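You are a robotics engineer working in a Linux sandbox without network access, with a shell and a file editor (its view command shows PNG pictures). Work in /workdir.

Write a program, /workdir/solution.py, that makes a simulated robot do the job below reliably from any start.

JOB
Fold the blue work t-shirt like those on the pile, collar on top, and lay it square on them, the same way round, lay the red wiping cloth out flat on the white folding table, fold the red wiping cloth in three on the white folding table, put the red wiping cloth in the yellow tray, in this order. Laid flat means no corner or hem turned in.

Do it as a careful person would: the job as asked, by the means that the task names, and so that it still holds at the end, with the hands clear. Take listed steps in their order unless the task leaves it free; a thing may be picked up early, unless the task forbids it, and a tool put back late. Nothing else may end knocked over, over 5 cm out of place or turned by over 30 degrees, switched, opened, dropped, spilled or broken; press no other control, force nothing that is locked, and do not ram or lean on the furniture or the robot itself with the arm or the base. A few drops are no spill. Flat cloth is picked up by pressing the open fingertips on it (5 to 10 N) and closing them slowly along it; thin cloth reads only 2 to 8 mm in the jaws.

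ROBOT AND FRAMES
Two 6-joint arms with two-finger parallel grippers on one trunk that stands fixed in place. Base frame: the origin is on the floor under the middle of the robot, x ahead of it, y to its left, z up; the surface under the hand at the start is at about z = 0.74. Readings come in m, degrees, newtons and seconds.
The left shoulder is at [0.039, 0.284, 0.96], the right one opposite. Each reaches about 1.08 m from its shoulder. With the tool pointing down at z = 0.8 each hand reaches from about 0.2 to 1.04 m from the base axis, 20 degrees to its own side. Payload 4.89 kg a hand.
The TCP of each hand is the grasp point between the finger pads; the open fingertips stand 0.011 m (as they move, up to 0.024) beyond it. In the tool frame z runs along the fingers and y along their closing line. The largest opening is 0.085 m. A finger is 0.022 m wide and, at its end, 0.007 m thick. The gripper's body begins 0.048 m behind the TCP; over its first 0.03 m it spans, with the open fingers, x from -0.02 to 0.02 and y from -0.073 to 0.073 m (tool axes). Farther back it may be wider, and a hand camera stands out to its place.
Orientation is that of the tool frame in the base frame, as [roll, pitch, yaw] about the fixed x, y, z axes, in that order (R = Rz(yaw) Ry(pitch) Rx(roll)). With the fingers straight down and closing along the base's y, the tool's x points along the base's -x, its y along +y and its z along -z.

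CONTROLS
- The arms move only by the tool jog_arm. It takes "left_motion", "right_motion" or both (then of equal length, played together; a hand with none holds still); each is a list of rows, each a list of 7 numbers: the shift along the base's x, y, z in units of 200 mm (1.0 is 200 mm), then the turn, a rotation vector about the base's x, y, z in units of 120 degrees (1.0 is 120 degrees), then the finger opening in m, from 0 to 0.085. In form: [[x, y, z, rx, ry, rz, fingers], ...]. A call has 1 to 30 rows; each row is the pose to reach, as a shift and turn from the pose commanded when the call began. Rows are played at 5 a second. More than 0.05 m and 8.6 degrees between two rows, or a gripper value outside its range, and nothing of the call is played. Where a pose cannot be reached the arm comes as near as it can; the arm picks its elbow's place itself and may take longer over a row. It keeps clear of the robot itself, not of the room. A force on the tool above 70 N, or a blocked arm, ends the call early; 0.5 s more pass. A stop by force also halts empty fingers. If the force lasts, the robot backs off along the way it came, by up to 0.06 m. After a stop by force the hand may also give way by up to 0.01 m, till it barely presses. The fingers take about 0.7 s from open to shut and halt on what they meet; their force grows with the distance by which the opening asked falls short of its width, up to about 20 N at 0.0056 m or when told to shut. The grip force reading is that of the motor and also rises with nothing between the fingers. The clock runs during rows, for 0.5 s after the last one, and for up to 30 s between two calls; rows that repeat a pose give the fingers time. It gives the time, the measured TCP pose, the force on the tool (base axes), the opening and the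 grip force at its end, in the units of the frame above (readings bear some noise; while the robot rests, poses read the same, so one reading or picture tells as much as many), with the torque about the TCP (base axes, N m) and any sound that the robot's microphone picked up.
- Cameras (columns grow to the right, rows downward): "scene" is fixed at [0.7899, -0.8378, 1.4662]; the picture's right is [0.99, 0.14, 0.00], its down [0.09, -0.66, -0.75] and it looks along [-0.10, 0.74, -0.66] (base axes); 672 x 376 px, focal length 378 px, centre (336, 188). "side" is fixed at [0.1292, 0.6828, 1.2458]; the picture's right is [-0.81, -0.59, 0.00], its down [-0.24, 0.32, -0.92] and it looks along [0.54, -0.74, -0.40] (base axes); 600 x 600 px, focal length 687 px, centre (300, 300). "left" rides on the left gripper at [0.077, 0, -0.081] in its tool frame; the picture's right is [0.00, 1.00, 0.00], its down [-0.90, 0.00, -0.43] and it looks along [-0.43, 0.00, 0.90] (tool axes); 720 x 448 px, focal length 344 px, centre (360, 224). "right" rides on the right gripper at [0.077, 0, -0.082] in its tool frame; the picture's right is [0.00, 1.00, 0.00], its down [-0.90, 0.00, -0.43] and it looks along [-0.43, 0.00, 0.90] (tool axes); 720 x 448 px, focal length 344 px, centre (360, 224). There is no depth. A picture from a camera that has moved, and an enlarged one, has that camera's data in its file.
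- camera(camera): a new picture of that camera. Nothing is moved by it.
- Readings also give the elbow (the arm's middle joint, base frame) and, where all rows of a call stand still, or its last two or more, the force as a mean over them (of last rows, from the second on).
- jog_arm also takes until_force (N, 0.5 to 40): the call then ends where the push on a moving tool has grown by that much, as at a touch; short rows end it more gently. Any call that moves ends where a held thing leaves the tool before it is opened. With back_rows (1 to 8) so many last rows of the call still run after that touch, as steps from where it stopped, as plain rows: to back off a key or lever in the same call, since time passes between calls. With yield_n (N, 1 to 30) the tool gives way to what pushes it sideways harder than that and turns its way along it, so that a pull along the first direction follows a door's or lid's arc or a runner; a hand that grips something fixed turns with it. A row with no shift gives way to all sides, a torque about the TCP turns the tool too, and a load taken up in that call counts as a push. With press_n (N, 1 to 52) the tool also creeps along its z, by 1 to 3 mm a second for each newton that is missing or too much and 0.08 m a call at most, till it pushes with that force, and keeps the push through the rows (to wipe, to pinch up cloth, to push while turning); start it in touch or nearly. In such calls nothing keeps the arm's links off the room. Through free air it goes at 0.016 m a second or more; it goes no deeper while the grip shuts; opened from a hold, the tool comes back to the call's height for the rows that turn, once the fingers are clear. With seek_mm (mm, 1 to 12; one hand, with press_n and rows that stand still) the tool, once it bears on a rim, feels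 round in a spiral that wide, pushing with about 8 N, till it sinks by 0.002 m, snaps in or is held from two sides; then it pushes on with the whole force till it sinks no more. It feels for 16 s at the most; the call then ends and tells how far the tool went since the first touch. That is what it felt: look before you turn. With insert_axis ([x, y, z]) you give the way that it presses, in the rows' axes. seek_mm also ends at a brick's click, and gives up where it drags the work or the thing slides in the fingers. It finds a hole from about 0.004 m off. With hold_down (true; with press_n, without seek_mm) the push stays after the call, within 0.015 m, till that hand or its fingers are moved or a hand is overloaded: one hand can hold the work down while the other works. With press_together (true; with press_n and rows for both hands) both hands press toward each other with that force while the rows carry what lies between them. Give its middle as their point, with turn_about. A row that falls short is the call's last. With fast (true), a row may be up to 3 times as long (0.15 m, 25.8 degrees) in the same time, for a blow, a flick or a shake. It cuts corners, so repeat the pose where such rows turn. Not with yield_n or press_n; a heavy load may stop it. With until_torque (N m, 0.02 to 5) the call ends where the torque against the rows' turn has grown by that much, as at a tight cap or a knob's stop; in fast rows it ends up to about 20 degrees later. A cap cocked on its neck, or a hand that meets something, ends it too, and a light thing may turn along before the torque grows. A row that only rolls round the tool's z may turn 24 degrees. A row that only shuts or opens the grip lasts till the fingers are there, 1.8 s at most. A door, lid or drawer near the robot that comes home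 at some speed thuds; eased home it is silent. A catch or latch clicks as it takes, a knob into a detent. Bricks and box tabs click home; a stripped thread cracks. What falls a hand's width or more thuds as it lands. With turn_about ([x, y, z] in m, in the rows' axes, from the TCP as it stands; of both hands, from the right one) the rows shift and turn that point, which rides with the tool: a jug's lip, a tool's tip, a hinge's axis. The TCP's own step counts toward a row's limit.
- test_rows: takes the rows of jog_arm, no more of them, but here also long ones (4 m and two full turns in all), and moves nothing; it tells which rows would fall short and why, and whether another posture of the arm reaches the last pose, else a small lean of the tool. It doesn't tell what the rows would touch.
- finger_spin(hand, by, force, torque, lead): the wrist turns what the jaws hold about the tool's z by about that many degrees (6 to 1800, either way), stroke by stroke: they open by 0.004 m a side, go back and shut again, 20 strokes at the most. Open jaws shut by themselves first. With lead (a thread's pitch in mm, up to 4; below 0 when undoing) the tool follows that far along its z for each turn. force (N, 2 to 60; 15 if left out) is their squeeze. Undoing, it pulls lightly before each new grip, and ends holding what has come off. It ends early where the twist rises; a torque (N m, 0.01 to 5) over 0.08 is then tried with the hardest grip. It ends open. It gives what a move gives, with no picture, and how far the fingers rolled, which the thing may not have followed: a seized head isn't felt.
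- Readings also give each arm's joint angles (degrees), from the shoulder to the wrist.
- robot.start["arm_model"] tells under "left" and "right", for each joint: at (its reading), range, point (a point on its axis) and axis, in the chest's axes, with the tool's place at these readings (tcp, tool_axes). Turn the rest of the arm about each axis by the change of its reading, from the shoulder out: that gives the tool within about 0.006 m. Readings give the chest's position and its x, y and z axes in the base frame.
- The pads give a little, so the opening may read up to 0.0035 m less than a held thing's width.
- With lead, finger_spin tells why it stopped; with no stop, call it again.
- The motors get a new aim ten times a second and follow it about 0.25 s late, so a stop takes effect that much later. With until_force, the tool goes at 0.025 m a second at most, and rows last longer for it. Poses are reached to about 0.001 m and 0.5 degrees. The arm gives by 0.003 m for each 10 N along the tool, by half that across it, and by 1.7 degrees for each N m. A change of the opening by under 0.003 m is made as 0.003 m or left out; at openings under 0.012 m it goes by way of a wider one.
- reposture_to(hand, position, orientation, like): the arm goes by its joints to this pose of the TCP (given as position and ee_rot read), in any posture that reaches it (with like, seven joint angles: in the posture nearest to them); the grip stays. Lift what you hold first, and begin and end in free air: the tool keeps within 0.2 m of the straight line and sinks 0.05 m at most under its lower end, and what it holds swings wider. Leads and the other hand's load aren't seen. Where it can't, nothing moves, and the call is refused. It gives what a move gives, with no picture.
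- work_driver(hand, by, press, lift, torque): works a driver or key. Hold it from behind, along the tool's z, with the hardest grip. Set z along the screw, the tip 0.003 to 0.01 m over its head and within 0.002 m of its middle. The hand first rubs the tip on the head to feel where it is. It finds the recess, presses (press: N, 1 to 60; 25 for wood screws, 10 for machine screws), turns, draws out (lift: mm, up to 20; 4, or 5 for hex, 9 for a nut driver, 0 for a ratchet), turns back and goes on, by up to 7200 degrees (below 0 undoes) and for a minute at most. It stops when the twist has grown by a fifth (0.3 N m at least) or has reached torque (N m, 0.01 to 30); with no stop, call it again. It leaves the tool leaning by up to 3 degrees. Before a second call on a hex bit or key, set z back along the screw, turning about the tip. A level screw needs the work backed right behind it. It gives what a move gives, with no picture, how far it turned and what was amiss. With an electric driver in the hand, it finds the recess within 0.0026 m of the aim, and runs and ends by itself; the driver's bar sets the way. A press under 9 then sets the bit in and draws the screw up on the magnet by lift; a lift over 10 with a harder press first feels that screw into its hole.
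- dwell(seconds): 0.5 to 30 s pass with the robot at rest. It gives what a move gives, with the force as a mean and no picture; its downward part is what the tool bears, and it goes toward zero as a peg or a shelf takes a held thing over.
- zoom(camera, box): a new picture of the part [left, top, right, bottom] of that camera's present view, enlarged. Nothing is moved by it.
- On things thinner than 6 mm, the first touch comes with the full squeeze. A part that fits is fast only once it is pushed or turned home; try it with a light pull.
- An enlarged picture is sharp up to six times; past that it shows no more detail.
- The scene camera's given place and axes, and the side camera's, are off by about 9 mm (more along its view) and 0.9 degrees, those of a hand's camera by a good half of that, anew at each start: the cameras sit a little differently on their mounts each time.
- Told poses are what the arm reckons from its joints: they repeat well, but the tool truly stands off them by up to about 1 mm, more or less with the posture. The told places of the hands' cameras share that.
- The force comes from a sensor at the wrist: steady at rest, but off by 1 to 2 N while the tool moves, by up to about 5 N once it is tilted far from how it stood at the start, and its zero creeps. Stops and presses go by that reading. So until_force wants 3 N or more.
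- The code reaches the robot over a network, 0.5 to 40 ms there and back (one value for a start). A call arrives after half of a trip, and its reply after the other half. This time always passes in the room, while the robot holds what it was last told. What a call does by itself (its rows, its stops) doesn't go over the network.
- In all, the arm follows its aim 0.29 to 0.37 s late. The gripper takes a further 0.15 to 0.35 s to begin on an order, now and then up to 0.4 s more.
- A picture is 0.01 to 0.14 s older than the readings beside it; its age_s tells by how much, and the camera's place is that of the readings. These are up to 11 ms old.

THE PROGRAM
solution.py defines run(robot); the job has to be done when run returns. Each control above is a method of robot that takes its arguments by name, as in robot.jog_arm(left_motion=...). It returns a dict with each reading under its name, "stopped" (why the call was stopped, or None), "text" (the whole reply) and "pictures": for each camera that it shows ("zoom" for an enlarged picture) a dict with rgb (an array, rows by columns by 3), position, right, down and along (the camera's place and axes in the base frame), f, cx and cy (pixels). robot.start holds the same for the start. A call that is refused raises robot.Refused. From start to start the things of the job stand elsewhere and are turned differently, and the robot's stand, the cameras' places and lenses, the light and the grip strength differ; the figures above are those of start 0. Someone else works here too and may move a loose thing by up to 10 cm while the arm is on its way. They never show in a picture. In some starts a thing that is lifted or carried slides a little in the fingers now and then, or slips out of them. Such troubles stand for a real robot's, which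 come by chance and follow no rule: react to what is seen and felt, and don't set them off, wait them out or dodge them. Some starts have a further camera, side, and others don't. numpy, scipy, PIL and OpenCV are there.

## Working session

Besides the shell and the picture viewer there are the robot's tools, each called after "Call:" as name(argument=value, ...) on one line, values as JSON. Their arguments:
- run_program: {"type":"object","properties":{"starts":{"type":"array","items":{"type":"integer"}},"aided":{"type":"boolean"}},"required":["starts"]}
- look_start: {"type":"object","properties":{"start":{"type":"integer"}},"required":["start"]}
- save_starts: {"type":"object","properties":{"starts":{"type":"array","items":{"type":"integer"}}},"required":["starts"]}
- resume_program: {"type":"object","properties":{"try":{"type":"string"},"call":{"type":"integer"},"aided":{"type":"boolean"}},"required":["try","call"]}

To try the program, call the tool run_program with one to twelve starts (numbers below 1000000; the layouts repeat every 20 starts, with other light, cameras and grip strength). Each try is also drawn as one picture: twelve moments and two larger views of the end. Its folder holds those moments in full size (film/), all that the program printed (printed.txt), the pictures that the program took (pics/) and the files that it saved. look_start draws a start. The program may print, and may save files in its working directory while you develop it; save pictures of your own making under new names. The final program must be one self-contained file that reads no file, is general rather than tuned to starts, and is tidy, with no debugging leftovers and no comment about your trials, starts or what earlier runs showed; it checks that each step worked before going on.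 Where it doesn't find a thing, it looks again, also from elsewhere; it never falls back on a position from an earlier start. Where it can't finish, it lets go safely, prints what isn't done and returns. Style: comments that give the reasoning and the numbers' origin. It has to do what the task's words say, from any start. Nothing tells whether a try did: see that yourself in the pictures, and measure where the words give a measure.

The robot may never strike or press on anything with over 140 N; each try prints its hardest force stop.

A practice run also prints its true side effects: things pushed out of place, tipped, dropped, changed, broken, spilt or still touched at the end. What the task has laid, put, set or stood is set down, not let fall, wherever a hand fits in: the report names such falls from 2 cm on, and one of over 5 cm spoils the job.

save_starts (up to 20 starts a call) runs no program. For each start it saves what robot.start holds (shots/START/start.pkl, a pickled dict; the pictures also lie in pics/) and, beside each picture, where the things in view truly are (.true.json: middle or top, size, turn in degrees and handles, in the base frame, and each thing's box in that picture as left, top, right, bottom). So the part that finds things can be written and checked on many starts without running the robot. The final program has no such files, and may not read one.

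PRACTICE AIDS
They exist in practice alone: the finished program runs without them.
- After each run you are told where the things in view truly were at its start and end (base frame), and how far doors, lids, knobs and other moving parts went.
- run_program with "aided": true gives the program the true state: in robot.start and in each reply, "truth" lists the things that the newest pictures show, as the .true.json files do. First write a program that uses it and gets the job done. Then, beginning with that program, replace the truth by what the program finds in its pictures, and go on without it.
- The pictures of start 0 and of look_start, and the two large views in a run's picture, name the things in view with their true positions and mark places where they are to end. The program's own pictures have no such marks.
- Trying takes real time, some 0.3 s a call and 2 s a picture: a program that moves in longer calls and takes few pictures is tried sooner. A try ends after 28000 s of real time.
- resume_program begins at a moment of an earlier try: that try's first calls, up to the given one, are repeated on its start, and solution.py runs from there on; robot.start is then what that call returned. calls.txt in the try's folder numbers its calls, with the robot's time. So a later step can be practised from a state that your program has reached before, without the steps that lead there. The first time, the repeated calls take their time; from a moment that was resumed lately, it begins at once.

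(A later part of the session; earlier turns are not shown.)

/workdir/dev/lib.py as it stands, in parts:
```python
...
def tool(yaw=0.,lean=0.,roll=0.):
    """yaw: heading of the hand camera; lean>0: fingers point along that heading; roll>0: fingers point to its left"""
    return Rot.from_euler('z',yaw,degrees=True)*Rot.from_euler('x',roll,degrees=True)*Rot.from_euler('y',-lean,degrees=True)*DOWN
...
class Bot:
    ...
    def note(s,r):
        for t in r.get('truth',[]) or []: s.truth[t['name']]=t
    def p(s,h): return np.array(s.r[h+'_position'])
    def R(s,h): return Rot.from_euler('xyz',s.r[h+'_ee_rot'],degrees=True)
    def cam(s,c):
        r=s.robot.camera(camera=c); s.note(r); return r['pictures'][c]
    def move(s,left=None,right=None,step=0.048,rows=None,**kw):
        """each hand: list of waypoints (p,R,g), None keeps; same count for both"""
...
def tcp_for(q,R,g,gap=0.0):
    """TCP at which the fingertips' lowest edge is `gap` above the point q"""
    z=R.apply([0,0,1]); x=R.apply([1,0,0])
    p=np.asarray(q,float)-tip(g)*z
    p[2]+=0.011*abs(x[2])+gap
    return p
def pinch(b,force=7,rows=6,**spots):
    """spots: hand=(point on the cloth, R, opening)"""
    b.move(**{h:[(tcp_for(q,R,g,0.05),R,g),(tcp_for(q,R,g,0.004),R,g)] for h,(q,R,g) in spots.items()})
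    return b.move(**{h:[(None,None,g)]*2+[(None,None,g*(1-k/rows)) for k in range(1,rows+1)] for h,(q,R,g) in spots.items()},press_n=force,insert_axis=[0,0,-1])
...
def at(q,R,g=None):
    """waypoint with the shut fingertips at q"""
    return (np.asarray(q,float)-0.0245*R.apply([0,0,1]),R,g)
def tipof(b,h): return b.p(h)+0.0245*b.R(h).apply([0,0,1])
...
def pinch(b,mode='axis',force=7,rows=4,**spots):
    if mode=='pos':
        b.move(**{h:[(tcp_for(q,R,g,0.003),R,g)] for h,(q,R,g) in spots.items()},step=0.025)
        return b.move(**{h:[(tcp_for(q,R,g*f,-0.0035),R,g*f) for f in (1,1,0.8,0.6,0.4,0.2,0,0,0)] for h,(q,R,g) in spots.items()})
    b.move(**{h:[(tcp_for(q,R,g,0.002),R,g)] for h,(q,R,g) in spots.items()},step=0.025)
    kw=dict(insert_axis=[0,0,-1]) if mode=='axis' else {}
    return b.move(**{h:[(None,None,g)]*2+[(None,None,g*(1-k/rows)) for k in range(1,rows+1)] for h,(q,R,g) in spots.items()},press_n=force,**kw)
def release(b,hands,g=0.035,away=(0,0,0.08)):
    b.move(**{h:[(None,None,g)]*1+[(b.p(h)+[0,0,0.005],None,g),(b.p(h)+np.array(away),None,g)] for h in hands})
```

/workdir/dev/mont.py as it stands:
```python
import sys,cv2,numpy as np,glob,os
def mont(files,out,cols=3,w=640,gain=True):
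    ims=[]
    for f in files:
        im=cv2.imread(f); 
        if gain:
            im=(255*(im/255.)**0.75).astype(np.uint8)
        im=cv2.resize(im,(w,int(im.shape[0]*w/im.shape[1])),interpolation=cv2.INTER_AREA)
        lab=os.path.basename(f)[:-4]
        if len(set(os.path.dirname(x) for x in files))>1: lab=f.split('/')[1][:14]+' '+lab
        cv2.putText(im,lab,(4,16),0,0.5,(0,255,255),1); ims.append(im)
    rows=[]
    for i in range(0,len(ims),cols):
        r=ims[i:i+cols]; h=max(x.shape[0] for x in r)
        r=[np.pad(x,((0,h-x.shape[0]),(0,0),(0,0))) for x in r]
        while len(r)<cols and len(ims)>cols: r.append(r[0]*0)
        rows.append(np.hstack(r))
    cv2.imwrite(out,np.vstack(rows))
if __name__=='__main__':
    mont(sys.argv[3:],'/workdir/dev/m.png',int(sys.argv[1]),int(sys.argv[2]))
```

View /workdir/dev/m.png

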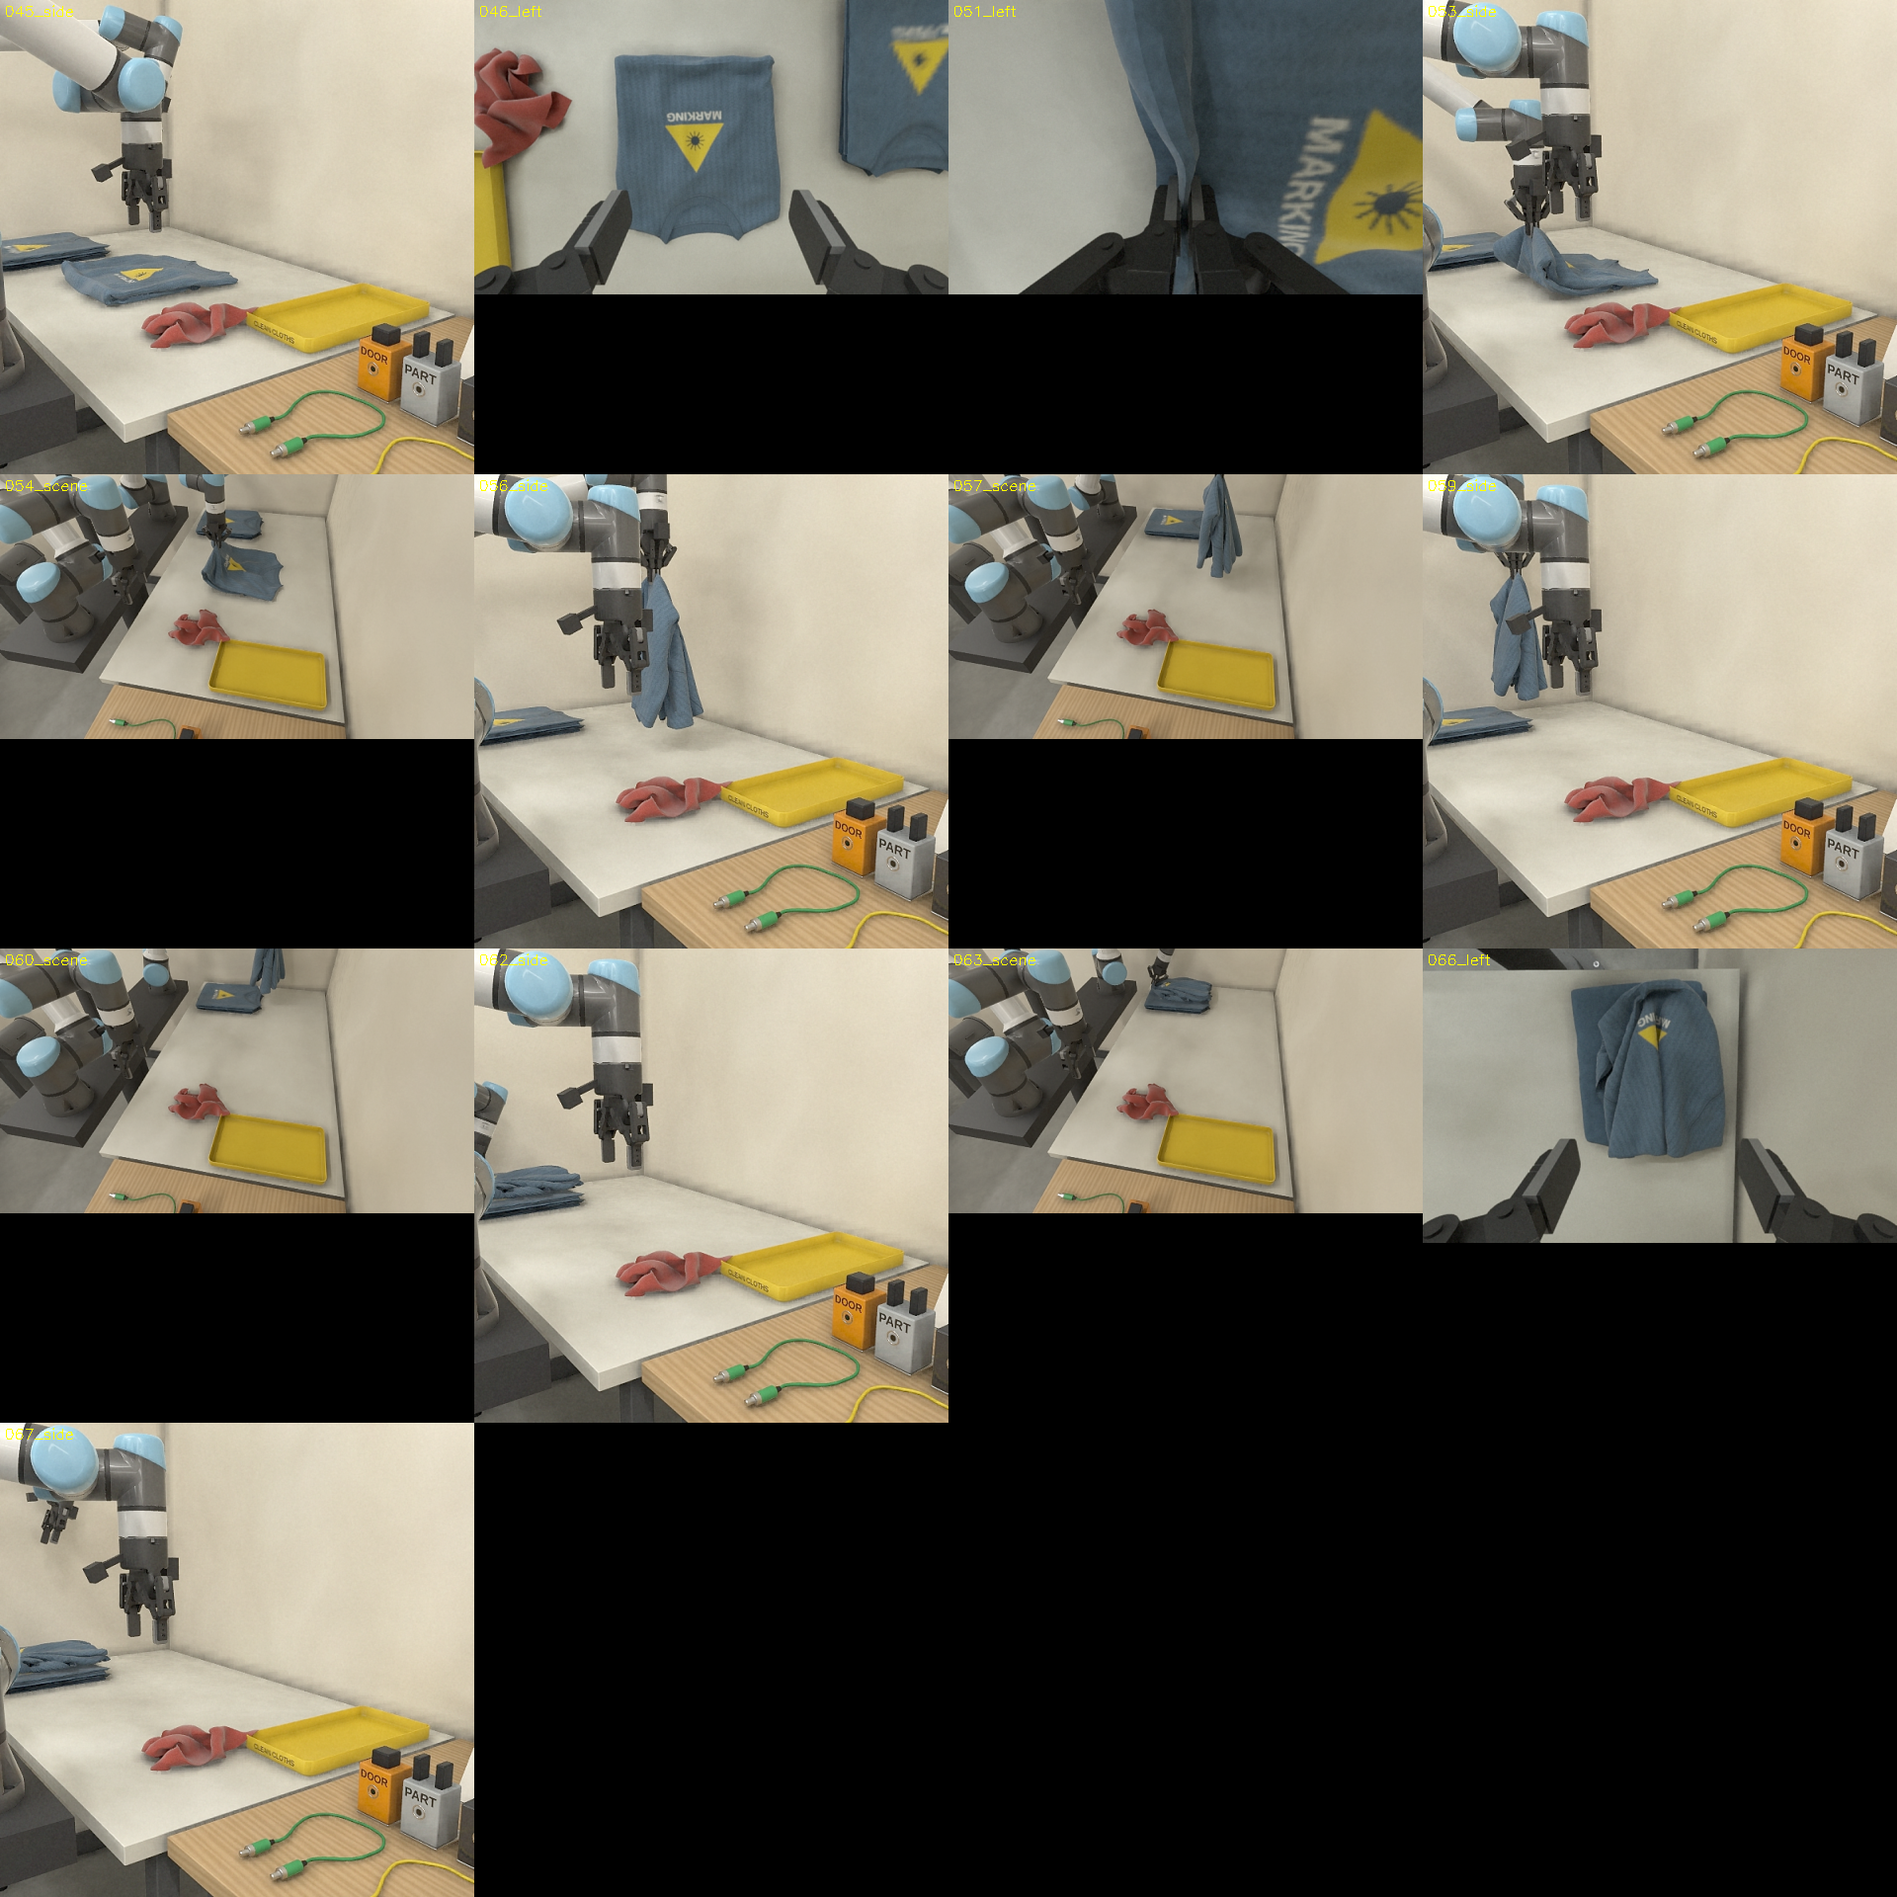

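```bash
cd /workdir; cat >> dev/lib.py <<'EOF'
def variant():
    import os
    for k in range(100):
        try: os.mkdir('/workdir/dev/var/%d'%k); print('variant',k); return k
        except FileExistsError: pass
EOF
rm -rf dev/var; mkdir -p dev/var; cat > solution.py <<'EOF'
import sys; sys.path.insert(0,'/workdir/dev')
from lib import *
def run(robot):
    b=Bot(robot); V=np.array; v=variant()
    d=V([0.445-0.585,0.474-0.053,0])
    if v==0: q=V([0.506,0.175,0.746]); R=tool(90); g=0.06
    else: q=V([0.506,0.185,0.746]); R=tool(0); g=0.07
    b.move(left=(tcp_for(q,R,g,0.05),R,g),right=(V([0.25,-0.5,1.0]),tool()))
    pinch(b,'axis',force=9,left=(q,R,g))
    b.cam('left')
    T=tipof(b,'left')
    R2=Rot.from_euler('x',20,degrees=True)*R
    b.move(left=[at(T+d*0.05+[0,0,0.05],R),at(T+d*0.2+[0,0,0.10],R),at(T+d*0.45+[0,0,0.10],R)],step=0.03); b.cam('side'); b.cam('scene')
    b.move(left=[at(T+d*0.7+[0,0,0.07],R2),at(T+d+[0,0,0.05],R2)],step=0.03); b.cam('side')
    release(b,['left'],g=0.04,away=(0.0,-0.01,0.08))
    b.move(left=(V([0.5,0.48,1.15]),tool(0,-20),0.085)); b.cam('left'); b.cam('side')
    print(b.truth['blue work t-shirt'])
EOF
```

```text
(no output)
```

Call:
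resume_program(try="005_start8", call=34, aided=true)

```text
start 8: the program ran to its end; ended at 93 s after 13 calls; force stops 0; side effects: none; picture: runs/007_start8/film.png
truly, at the start (base frame, m): blue work t-shirt middle [0.618, 0.06, 0.742], its own corners (two of the hem, then the upper outer ends) [[0.251, 0.309, 0.742], [0.251, -0.189, 0.742], [0.801, -0.302, 0.741], [0.8, 0.422, 0.741]], the middle of its top edge [0.931, 0.06, 0.742], 100% lying open; red wiping cloth middle [0.482, -0.31, 0.757], its own corners [[0.422, -0.255, 0.741], [0.376, -0.346, 0.741], [0.614, -0.357, 0.773], [0.478, -0.2, 0.741]], 33% lying open; white folding table top [0.605, 0.063, 0.74], turned 90.0 degrees; wiper tray top [0.755, -0.445, 0.744], turned -90.0 degrees; yellow tray middle [0.755, -0.445, 0.755], turned -90.0 degrees
truly, at the end (base frame, m): blue work t-shirt middle [0.431, 0.39, 0.779], its own corners (two of the hem, then the upper outer ends) [[0.571, 0.324, 0.743], [0.515, 0.199, 0.745], [0.535, 0.244, 0.744], [0.445, 0.441, 0.79]], the middle of its top edge [0.547, 0.398, 0.781], 29% lying open; red wiping cloth middle [0.482, -0.31, 0.757], its own corners [[0.422, -0.255, 0.741], [0.376, -0.346, 0.741], [0.614, -0.357, 0.773], [0.478, -0.2, 0.741]], 33% lying open; white folding table top [0.605, 0.063, 0.74], turned 90.0 degrees; wiper tray top [0.755, -0.445, 0.744], turned -90.0 degrees; green plug middle [0.361, -0.678, 0.747], turned 90.0 degrees; green plug middle [0.361, -0.742, 0.747], turned 90.0 degrees; folded blue t-shirt middle [0.437, 0.498, 0.769], turned -88.0 degrees; green lead middle [0.471, -0.71, 0.743]; folded blue t-shirt middle [0.442, 0.503, 0.75], turned -91.0 degrees; yellow plug middle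 [0.361, -0.838, 0.747], turned 90.0 degrees
variant 0
{'name': 'blue work t-shirt', 'centre': [0.431, 0.39, 0.779], 'corners': [[0.271, 0.306, 0.754], [0.468, 0.152, 0.75], [0.587, 0.468, 0.782], [0.357, 0.613, 0.791]], 'top_z': 0.823, 'own_corners': [[0.571, 0.324, 0.743], [0.515, 0.199, 0.745], [0.535, 0.244, 0.744], [0.445, 0.441, 0.79]], 'lies_open': 0.29, 'neck': [0.547, 0.398, 0.781]}
```

Call:
resume_program(try="005_start8", call=34, aided=true)

```text
start 8: the program ran to its end; ended at 86 s after 13 calls; force stops 0; side effects: none; picture: runs/008_start8/film.png
truly, at the start (base frame, m): blue work t-shirt middle [0.618, 0.06, 0.742], its own corners (two of the hem, then the upper outer ends) [[0.251, 0.309, 0.742], [0.251, -0.189, 0.742], [0.801, -0.302, 0.741], [0.8, 0.422, 0.741]], the middle of its top edge [0.931, 0.06, 0.742], 100% lying open; red wiping cloth middle [0.482, -0.31, 0.757], its own corners [[0.422, -0.255, 0.741], [0.376, -0.346, 0.741], [0.614, -0.357, 0.773], [0.478, -0.2, 0.741]], 33% lying open; white folding table top [0.605, 0.063, 0.74], turned 90.0 degrees; wiper tray top [0.755, -0.445, 0.744], turned -90.0 degrees; yellow tray middle [0.755, -0.445, 0.755], turned -90.0 degrees
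truly, at the end (base frame, m): blue work t-shirt middle [0.415, 0.472, 0.794], its own corners (two of the hem, then the upper outer ends) [[0.495, 0.524, 0.797], [0.528, 0.368, 0.783], [0.518, 0.418, 0.783], [0.468, 0.518, 0.813]], the middle of its top edge [0.563, 0.435, 0.781], 28% lying open; red wiping cloth middle [0.482, -0.31, 0.757], its own corners [[0.422, -0.255, 0.741], [0.376, -0.346, 0.741], [0.614, -0.357, 0.773], [0.478, -0.2, 0.741]], 33% lying open; white folding table top [0.605, 0.063, 0.74], turned 90.0 degrees; wiper tray top [0.755, -0.445, 0.744], turned -90.0 degrees; green plug middle [0.361, -0.678, 0.747], turned 90.0 degrees; green plug middle [0.361, -0.742, 0.747], turned 90.0 degrees; folded blue t-shirt middle [0.445, 0.474, 0.769], turned -86.0 degrees; green lead middle [0.471, -0.71, 0.743]; folded blue t-shirt middle [0.45, 0.481, 0.75], turned -89.0 degrees; yellow plug middle [0.361, -0.838, 0.747], turned 90.0 degrees
variant 1
{'name': 'blue work t-shirt', 'centre': [0.415, 0.472, 0.794], 'corners': [[0.26, 0.613, 0.796], [0.266, 0.337, 0.795], [0.589, 0.317, 0.767], [0.59, 0.532, 0.786]], 'top_z': 0.833, 'own_corners': [[0.495, 0.524, 0.797], [0.528, 0.368, 0.783], [0.518, 0.418, 0.783], [0.468, 0.518, 0.813]], 'lies_open': 0.28, 'neck': [0.563, 0.435, 0.781]}
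```

```bash
cd /workdir; stat -c '%n %w %y' runs/00[78]*/printed.txt; for d in $(ls -d runs/* | tail -2); do cut -c1-230 $d/log.txt; done; python3 dev/mont.py 4 480 $(for d in $(ls -d runs/* | tail -2); do ls $d/pics/*.png | grep -v /000_ | tail -6 | grep -v scene | head -4; done)
```

```text
runs/007_start8/printed.txt 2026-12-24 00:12:58.354689184 +0000 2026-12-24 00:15:47.389200056 +0000
runs/008_start8/printed.txt 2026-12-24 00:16:22.392933183 +0000 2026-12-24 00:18:17.393206383 +0000
 73.0 real    3 rows 12 l [0.5066, 0.1749, 0.8147] err 0.001 F [0.7, 0.2, -0.5] gap 0.0600 r [0.2501, -0.4997, 1.0003] err 0.000 F [0.4, -0.3, 0.3] gap 0.0852  []
 74.0 real    7 rows  2 l [0.5063, 0.1754, 0.7679] err 0.002 F [-0.8, 0.2, 5.5] gap 0.0604  []
 82.8 real   91 rows  6 l [0.5062, 0.175, 0.772] err 0.004 F [0.7, -0.1, 8.9] gap 0.0064 {'press_n': 9, 'insert_axis': [0, 0, -1]} []
 85.3 real   21 rows  9 l [0.4427, 0.3646, 0.8681] err 0.004 F [0.6, -0.9, -0.8] gap 0.0056  []
 87.7 real   26 rows  9 l [0.3664, 0.5875, 0.8217] err 0.001 F [-0.1, -0.9, 0.2] gap 0.0056  []
 89.6 real   12 rows  4 l [0.3658, 0.5775, 0.9008] err 0.001 F [-0.9, 0.7, -0.8] gap 0.0408  []
 92.6 real    3 rows 12 l [0.5004, 0.4799, 1.1506] err 0.001 F [1.8, 0.6, -0.7] gap 0.0852  []
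 72.8 real    3 rows  7 l [0.5061, 0.1851, 0.8125] err 0.001 F [0.3, 0.3, 0.1] gap 0.0692 r [0.2501, -0.5, 1.0001] err 0.000 F [0.4, -0.1, 0.0] gap 0.0852  []
 73.8 real    5 rows  2 l [0.5069, 0.1846, 0.7647] err 0.001 F [-1.0, 0.8, 3.1] gap 0.0692  []
 77.3 real   33 rows  6 l [0.5076, 0.1852, 0.7715] err 0.007 F [-0.1, 0.9, 11.1] gap 0.0072 {'press_n': 9, 'insert_axis': [0, 0, -1]} []
 79.8 real   21 rows  9 l [0.443, 0.3738, 0.8673] err 0.005 F [0.7, -0.8, -1.5] gap 0.0064  []
 82.3 real   26 rows  9 l [0.3678, 0.5978, 0.8211] err 0.001 F [0.3, -1.4, 0.5] gap 0.0064  []
 84.3 real   17 rows  4 l [0.3673, 0.5884, 0.9005] err 0.001 F [-1.0, 1.2, -1.0] gap 0.0404  []
 86.3 real    4 rows  7 l [0.4996, 0.4794, 1.1504] err 0.001 F [1.3, 1.2, -1.4] gap 0.0848  []
```

View /workdir/dev/m.png

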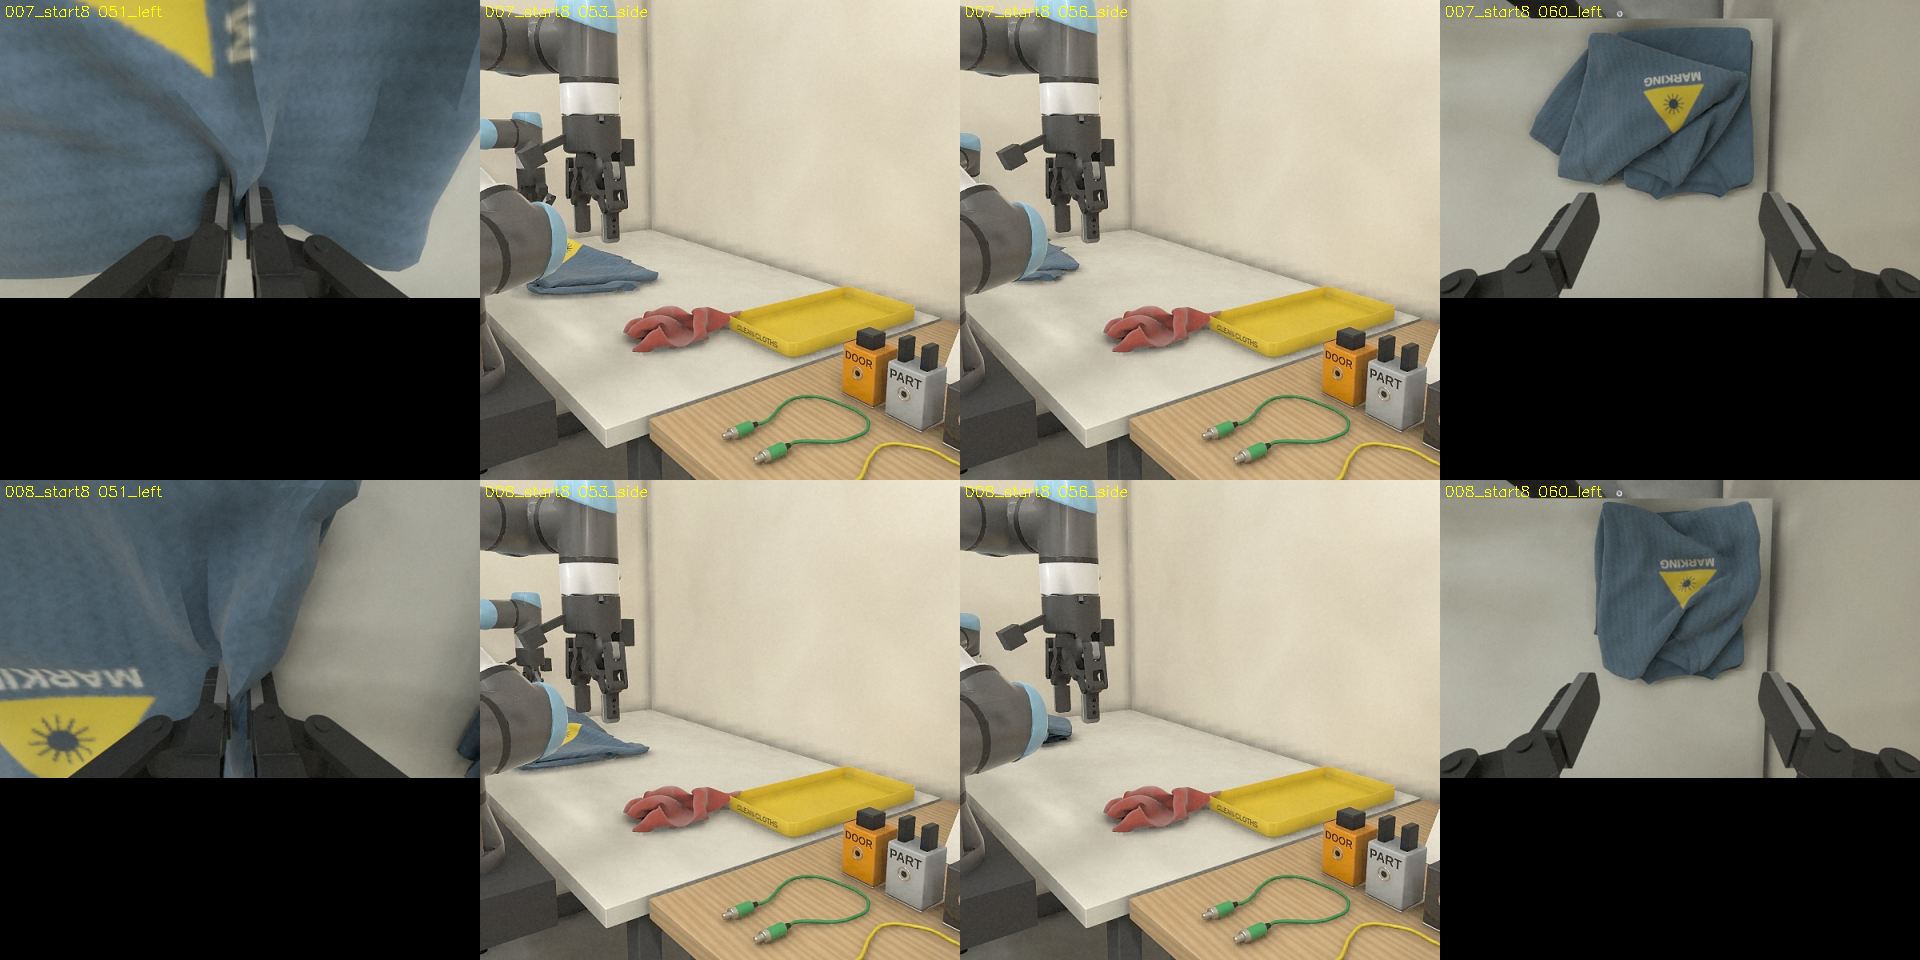

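```bash
cd /workdir; python3 - <<'EOF'
s=open('dev/lib.py').read()
s=s.replace("""        for t in r.get('truth',[]) or []: s.truth[t['name']]=t""","""        for t in r.get('truth',[]) or []:
            s.truth[t['name']+(('_top' if t['centre'][2]>0.76 else '_low') if 'folded' in t['name'] else '')]=t
    def pile(s): return [(t['centre'],t['yaw']) for k,t in s.truth.items() if 'folded' in k]""")
open('dev/lib.py','w').write(s)
EOF
cat > solution.py <<'EOF'
import sys; sys.path.insert(0,'/workdir/dev')
from lib import *
def run(robot):
    b=Bot(robot); V=np.array
    def look(c):
        b.move(left=(V([c[0]+0.05,c[1],1.15]),tool(0,-20),0.085)); b.cam('left'); print(b.pile())
    c=V([0.445,0.474,0.779]); R=tool(-90); g=0.085
    look(c)
    b.move(left=[(tcp_for(c,R,g,0.05),R,g),(tcp_for(c,R,g,0.006),R,g)],right=[(V([0.3,-0.3,1.0]),tool()),(None,)])
    b.move(left=(b.p('left')-[0,0,0.012],),until_force=5)
    b.move(left=(b.p('left')+[0.06,-0.04,0],),step=0.02,press_n=8)
    b.move(left=(b.p('left')+[0.06,-0.04,0],),step=0.02,press_n=8)
    b.move(left=(b.p('left')+[0,0,0.05],))
    look(c+[0.12,-0.08,0])
    t=b.truth['folded blue t-shirt_low']; c=V(t['centre'])
    # push from the far side
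    R=tool(0,-15); q=V([c[0]+0.186+0.03,c[1],0.745])
    b.move(left=[(tcp_for(q,R,g,0.08),R,g),(tcp_for(q,R,g,0.0),R,g)])
    b.move(left=(b.p('left')+[-0.07,0,0],),step=0.02)
    b.move(left=(b.p('left')+[-0.07,0,0],),step=0.02)
    b.move(left=(b.p('left')+[0.02,0,0.08],))
    look(c-[0.12,0,0])
    t=b.truth['folded blue t-shirt_low']; c=V(t['centre'])
    R=tool(-90,-15); q=V([c[0],c[1]-0.143-0.025,0.745])
    b.move(left=[(tcp_for(q,R,g,0.08),R,g),(tcp_for(q,R,g,0.0),R,g)])
    b.move(left=(b.p('left')+[0,0.05,0],),step=0.02)
    b.move(left=(b.p('left')+[0,0.045,0],),step=0.02)
    b.move(left=(b.p('left')+[0,-0.02,0.08],))
    look(c+[0,0.08,0])
EOF
```

```text
(no output)
```

Call:
resume_program(try="005_start8", call=34, aided=true)

```text
start 8: the program ran to its end; ended at 104 s after 21 calls; force stops 0; side effects: none; picture: runs/009_start8/film.png
truly, at the start (base frame, m): blue work t-shirt middle [0.618, 0.06, 0.742], its own corners (two of the hem, then the upper outer ends) [[0.251, 0.309, 0.742], [0.251, -0.189, 0.742], [0.801, -0.302, 0.741], [0.8, 0.422, 0.741]], the middle of its top edge [0.931, 0.06, 0.742], 100% lying open; red wiping cloth middle [0.482, -0.31, 0.757], its own corners [[0.422, -0.255, 0.741], [0.376, -0.346, 0.741], [0.614, -0.357, 0.773], [0.478, -0.2, 0.741]], 33% lying open; white folding table top [0.605, 0.063, 0.74], turned 90.0 degrees; wiper tray top [0.755, -0.445, 0.744], turned -90.0 degrees; yellow tray middle [0.755, -0.445, 0.755], turned -90.0 degrees
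truly, at the end (base frame, m): blue work t-shirt middle [0.556, 0.053, 0.753], its own corners (two of the hem, then the upper outer ends) [[0.677, 0.183, 0.745], [0.66, -0.032, 0.745], [0.651, 0.013, 0.743], [0.624, 0.12, 0.746]], the middle of its top edge [0.758, 0.063, 0.742], 34% lying open; red wiping cloth middle [0.482, -0.31, 0.757], its own corners [[0.422, -0.255, 0.741], [0.376, -0.346, 0.741], [0.614, -0.357, 0.773], [0.478, -0.2, 0.741]], 33% lying open; white folding table top [0.605, 0.063, 0.74], turned 90.0 degrees; wiper tray top [0.755, -0.445, 0.744], turned -90.0 degrees; folded blue t-shirt middle [0.419, 0.505, 0.769], turned -89.0 degrees; folded blue t-shirt middle [0.423, 0.509, 0.75], turned -91.0 degrees
[([0.445, 0.474, 0.769], -86.0), ([0.45, 0.481, 0.75], -89.0)]
[([0.538, 0.41, 0.769], -85.0), ([0.543, 0.417, 0.75], -87.0)]
[([0.418, 0.421, 0.769], -88.0), ([0.423, 0.428, 0.75], -91.0)]
[([0.419, 0.505, 0.769], -89.0), ([0.423, 0.509, 0.75], -91.0)]
```

```bash
cd /workdir; for d in $(ls -d runs/* | tail -1); do cut -c1-260 $d/log.txt; python3 dev/mont.py 4 480 $(ls $d/pics/*left.png | tail -4); done
```

```text
 73.2 real    2 rows  9 l [0.4963, 0.4737, 1.1504] err 0.001 F [1.3, 1.3, -1.4] gap 0.0852  []
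 76.5 real    3 rows 13 l [0.4452, 0.4741, 0.7963] err 0.000 F [0.2, 0.4, 1.0] gap 0.0852 r [0.3002, -0.2996, 1.0002] err 0.000 F [0.7, -0.1, 0.0] gap 0.0852  []
 78.0 real    2 rows  1 l [0.4452, 0.4741, 0.7863] err 0.002 F [1.2, 0.6, 1.6] gap 0.0852 {'until_force': 5} ["stopped in row 1 (left hand): the force on the tool changed by as much as was asked; the commanded pose now lies on the row's line, as far along as t
 79.4 real    3 rows  4 l [0.5043, 0.4342, 0.784] err 0.002 F [-2.9, 3.2, 6.4] gap 0.0856 {'press_n': 8} []
 80.8 real    2 rows  4 l [0.5646, 0.3944, 0.7831] err 0.001 F [-2.1, 3.9, 5.2] gap 0.0856 {'press_n': 8} []
 81.9 real    1 rows  2 l [0.5645, 0.394, 0.831] err 0.002 F [0.8, 0.6, -0.4] gap 0.0852  []
 84.9 real    3 rows 12 l [0.6154, 0.3946, 1.1501] err 0.001 F [1.7, 0.7, -1.6] gap 0.0852  []
 88.5 real    4 rows 10 l [0.7608, 0.4164, 0.7582] err 0.001 F [1.4, 1.0, -0.8] gap 0.0852  []
 89.9 real    2 rows  4 l [0.691, 0.4168, 0.7582] err 0.000 F [2.7, 0.6, -1.3] gap 0.0852  []
 91.3 real    2 rows  4 l [0.6207, 0.4167, 0.759] err 0.001 F [2.9, 1.2, -1.2] gap 0.0852  []
 92.4 real    1 rows  2 l [0.6413, 0.4167, 0.8384] err 0.001 F [0.7, 0.3, -1.1] gap 0.0852  []
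 94.6 real    2 rows  8 l [0.4727, 0.4167, 1.1497] err 0.001 F [1.6, 1.3, -1.3] gap 0.0852  []
 98.0 real    3 rows 13 l [0.4229, 0.2581, 0.7589] err 0.001 F [0.0, 1.2, 0.0] gap 0.0852  []
 99.2 real    1 rows  3 l [0.4229, 0.3071, 0.759] err 0.001 F [0.0, -1.4, -1.4] gap 0.0852  []
100.5 real    1 rows  3 l [0.4235, 0.3523, 0.7594] err 0.001 F [-1.0, -0.9, -0.5] gap 0.0852  []
101.5 real    1 rows  2 l [0.4226, 0.3326, 0.8384] err 0.001 F [-0.5, 0.7, -1.1] gap 0.0852  []
104.3 real    2 rows 11 l [0.473, 0.508, 1.151] err 0.001 F [1.5, 0.8, -1.2] gap 0.0852  []
```

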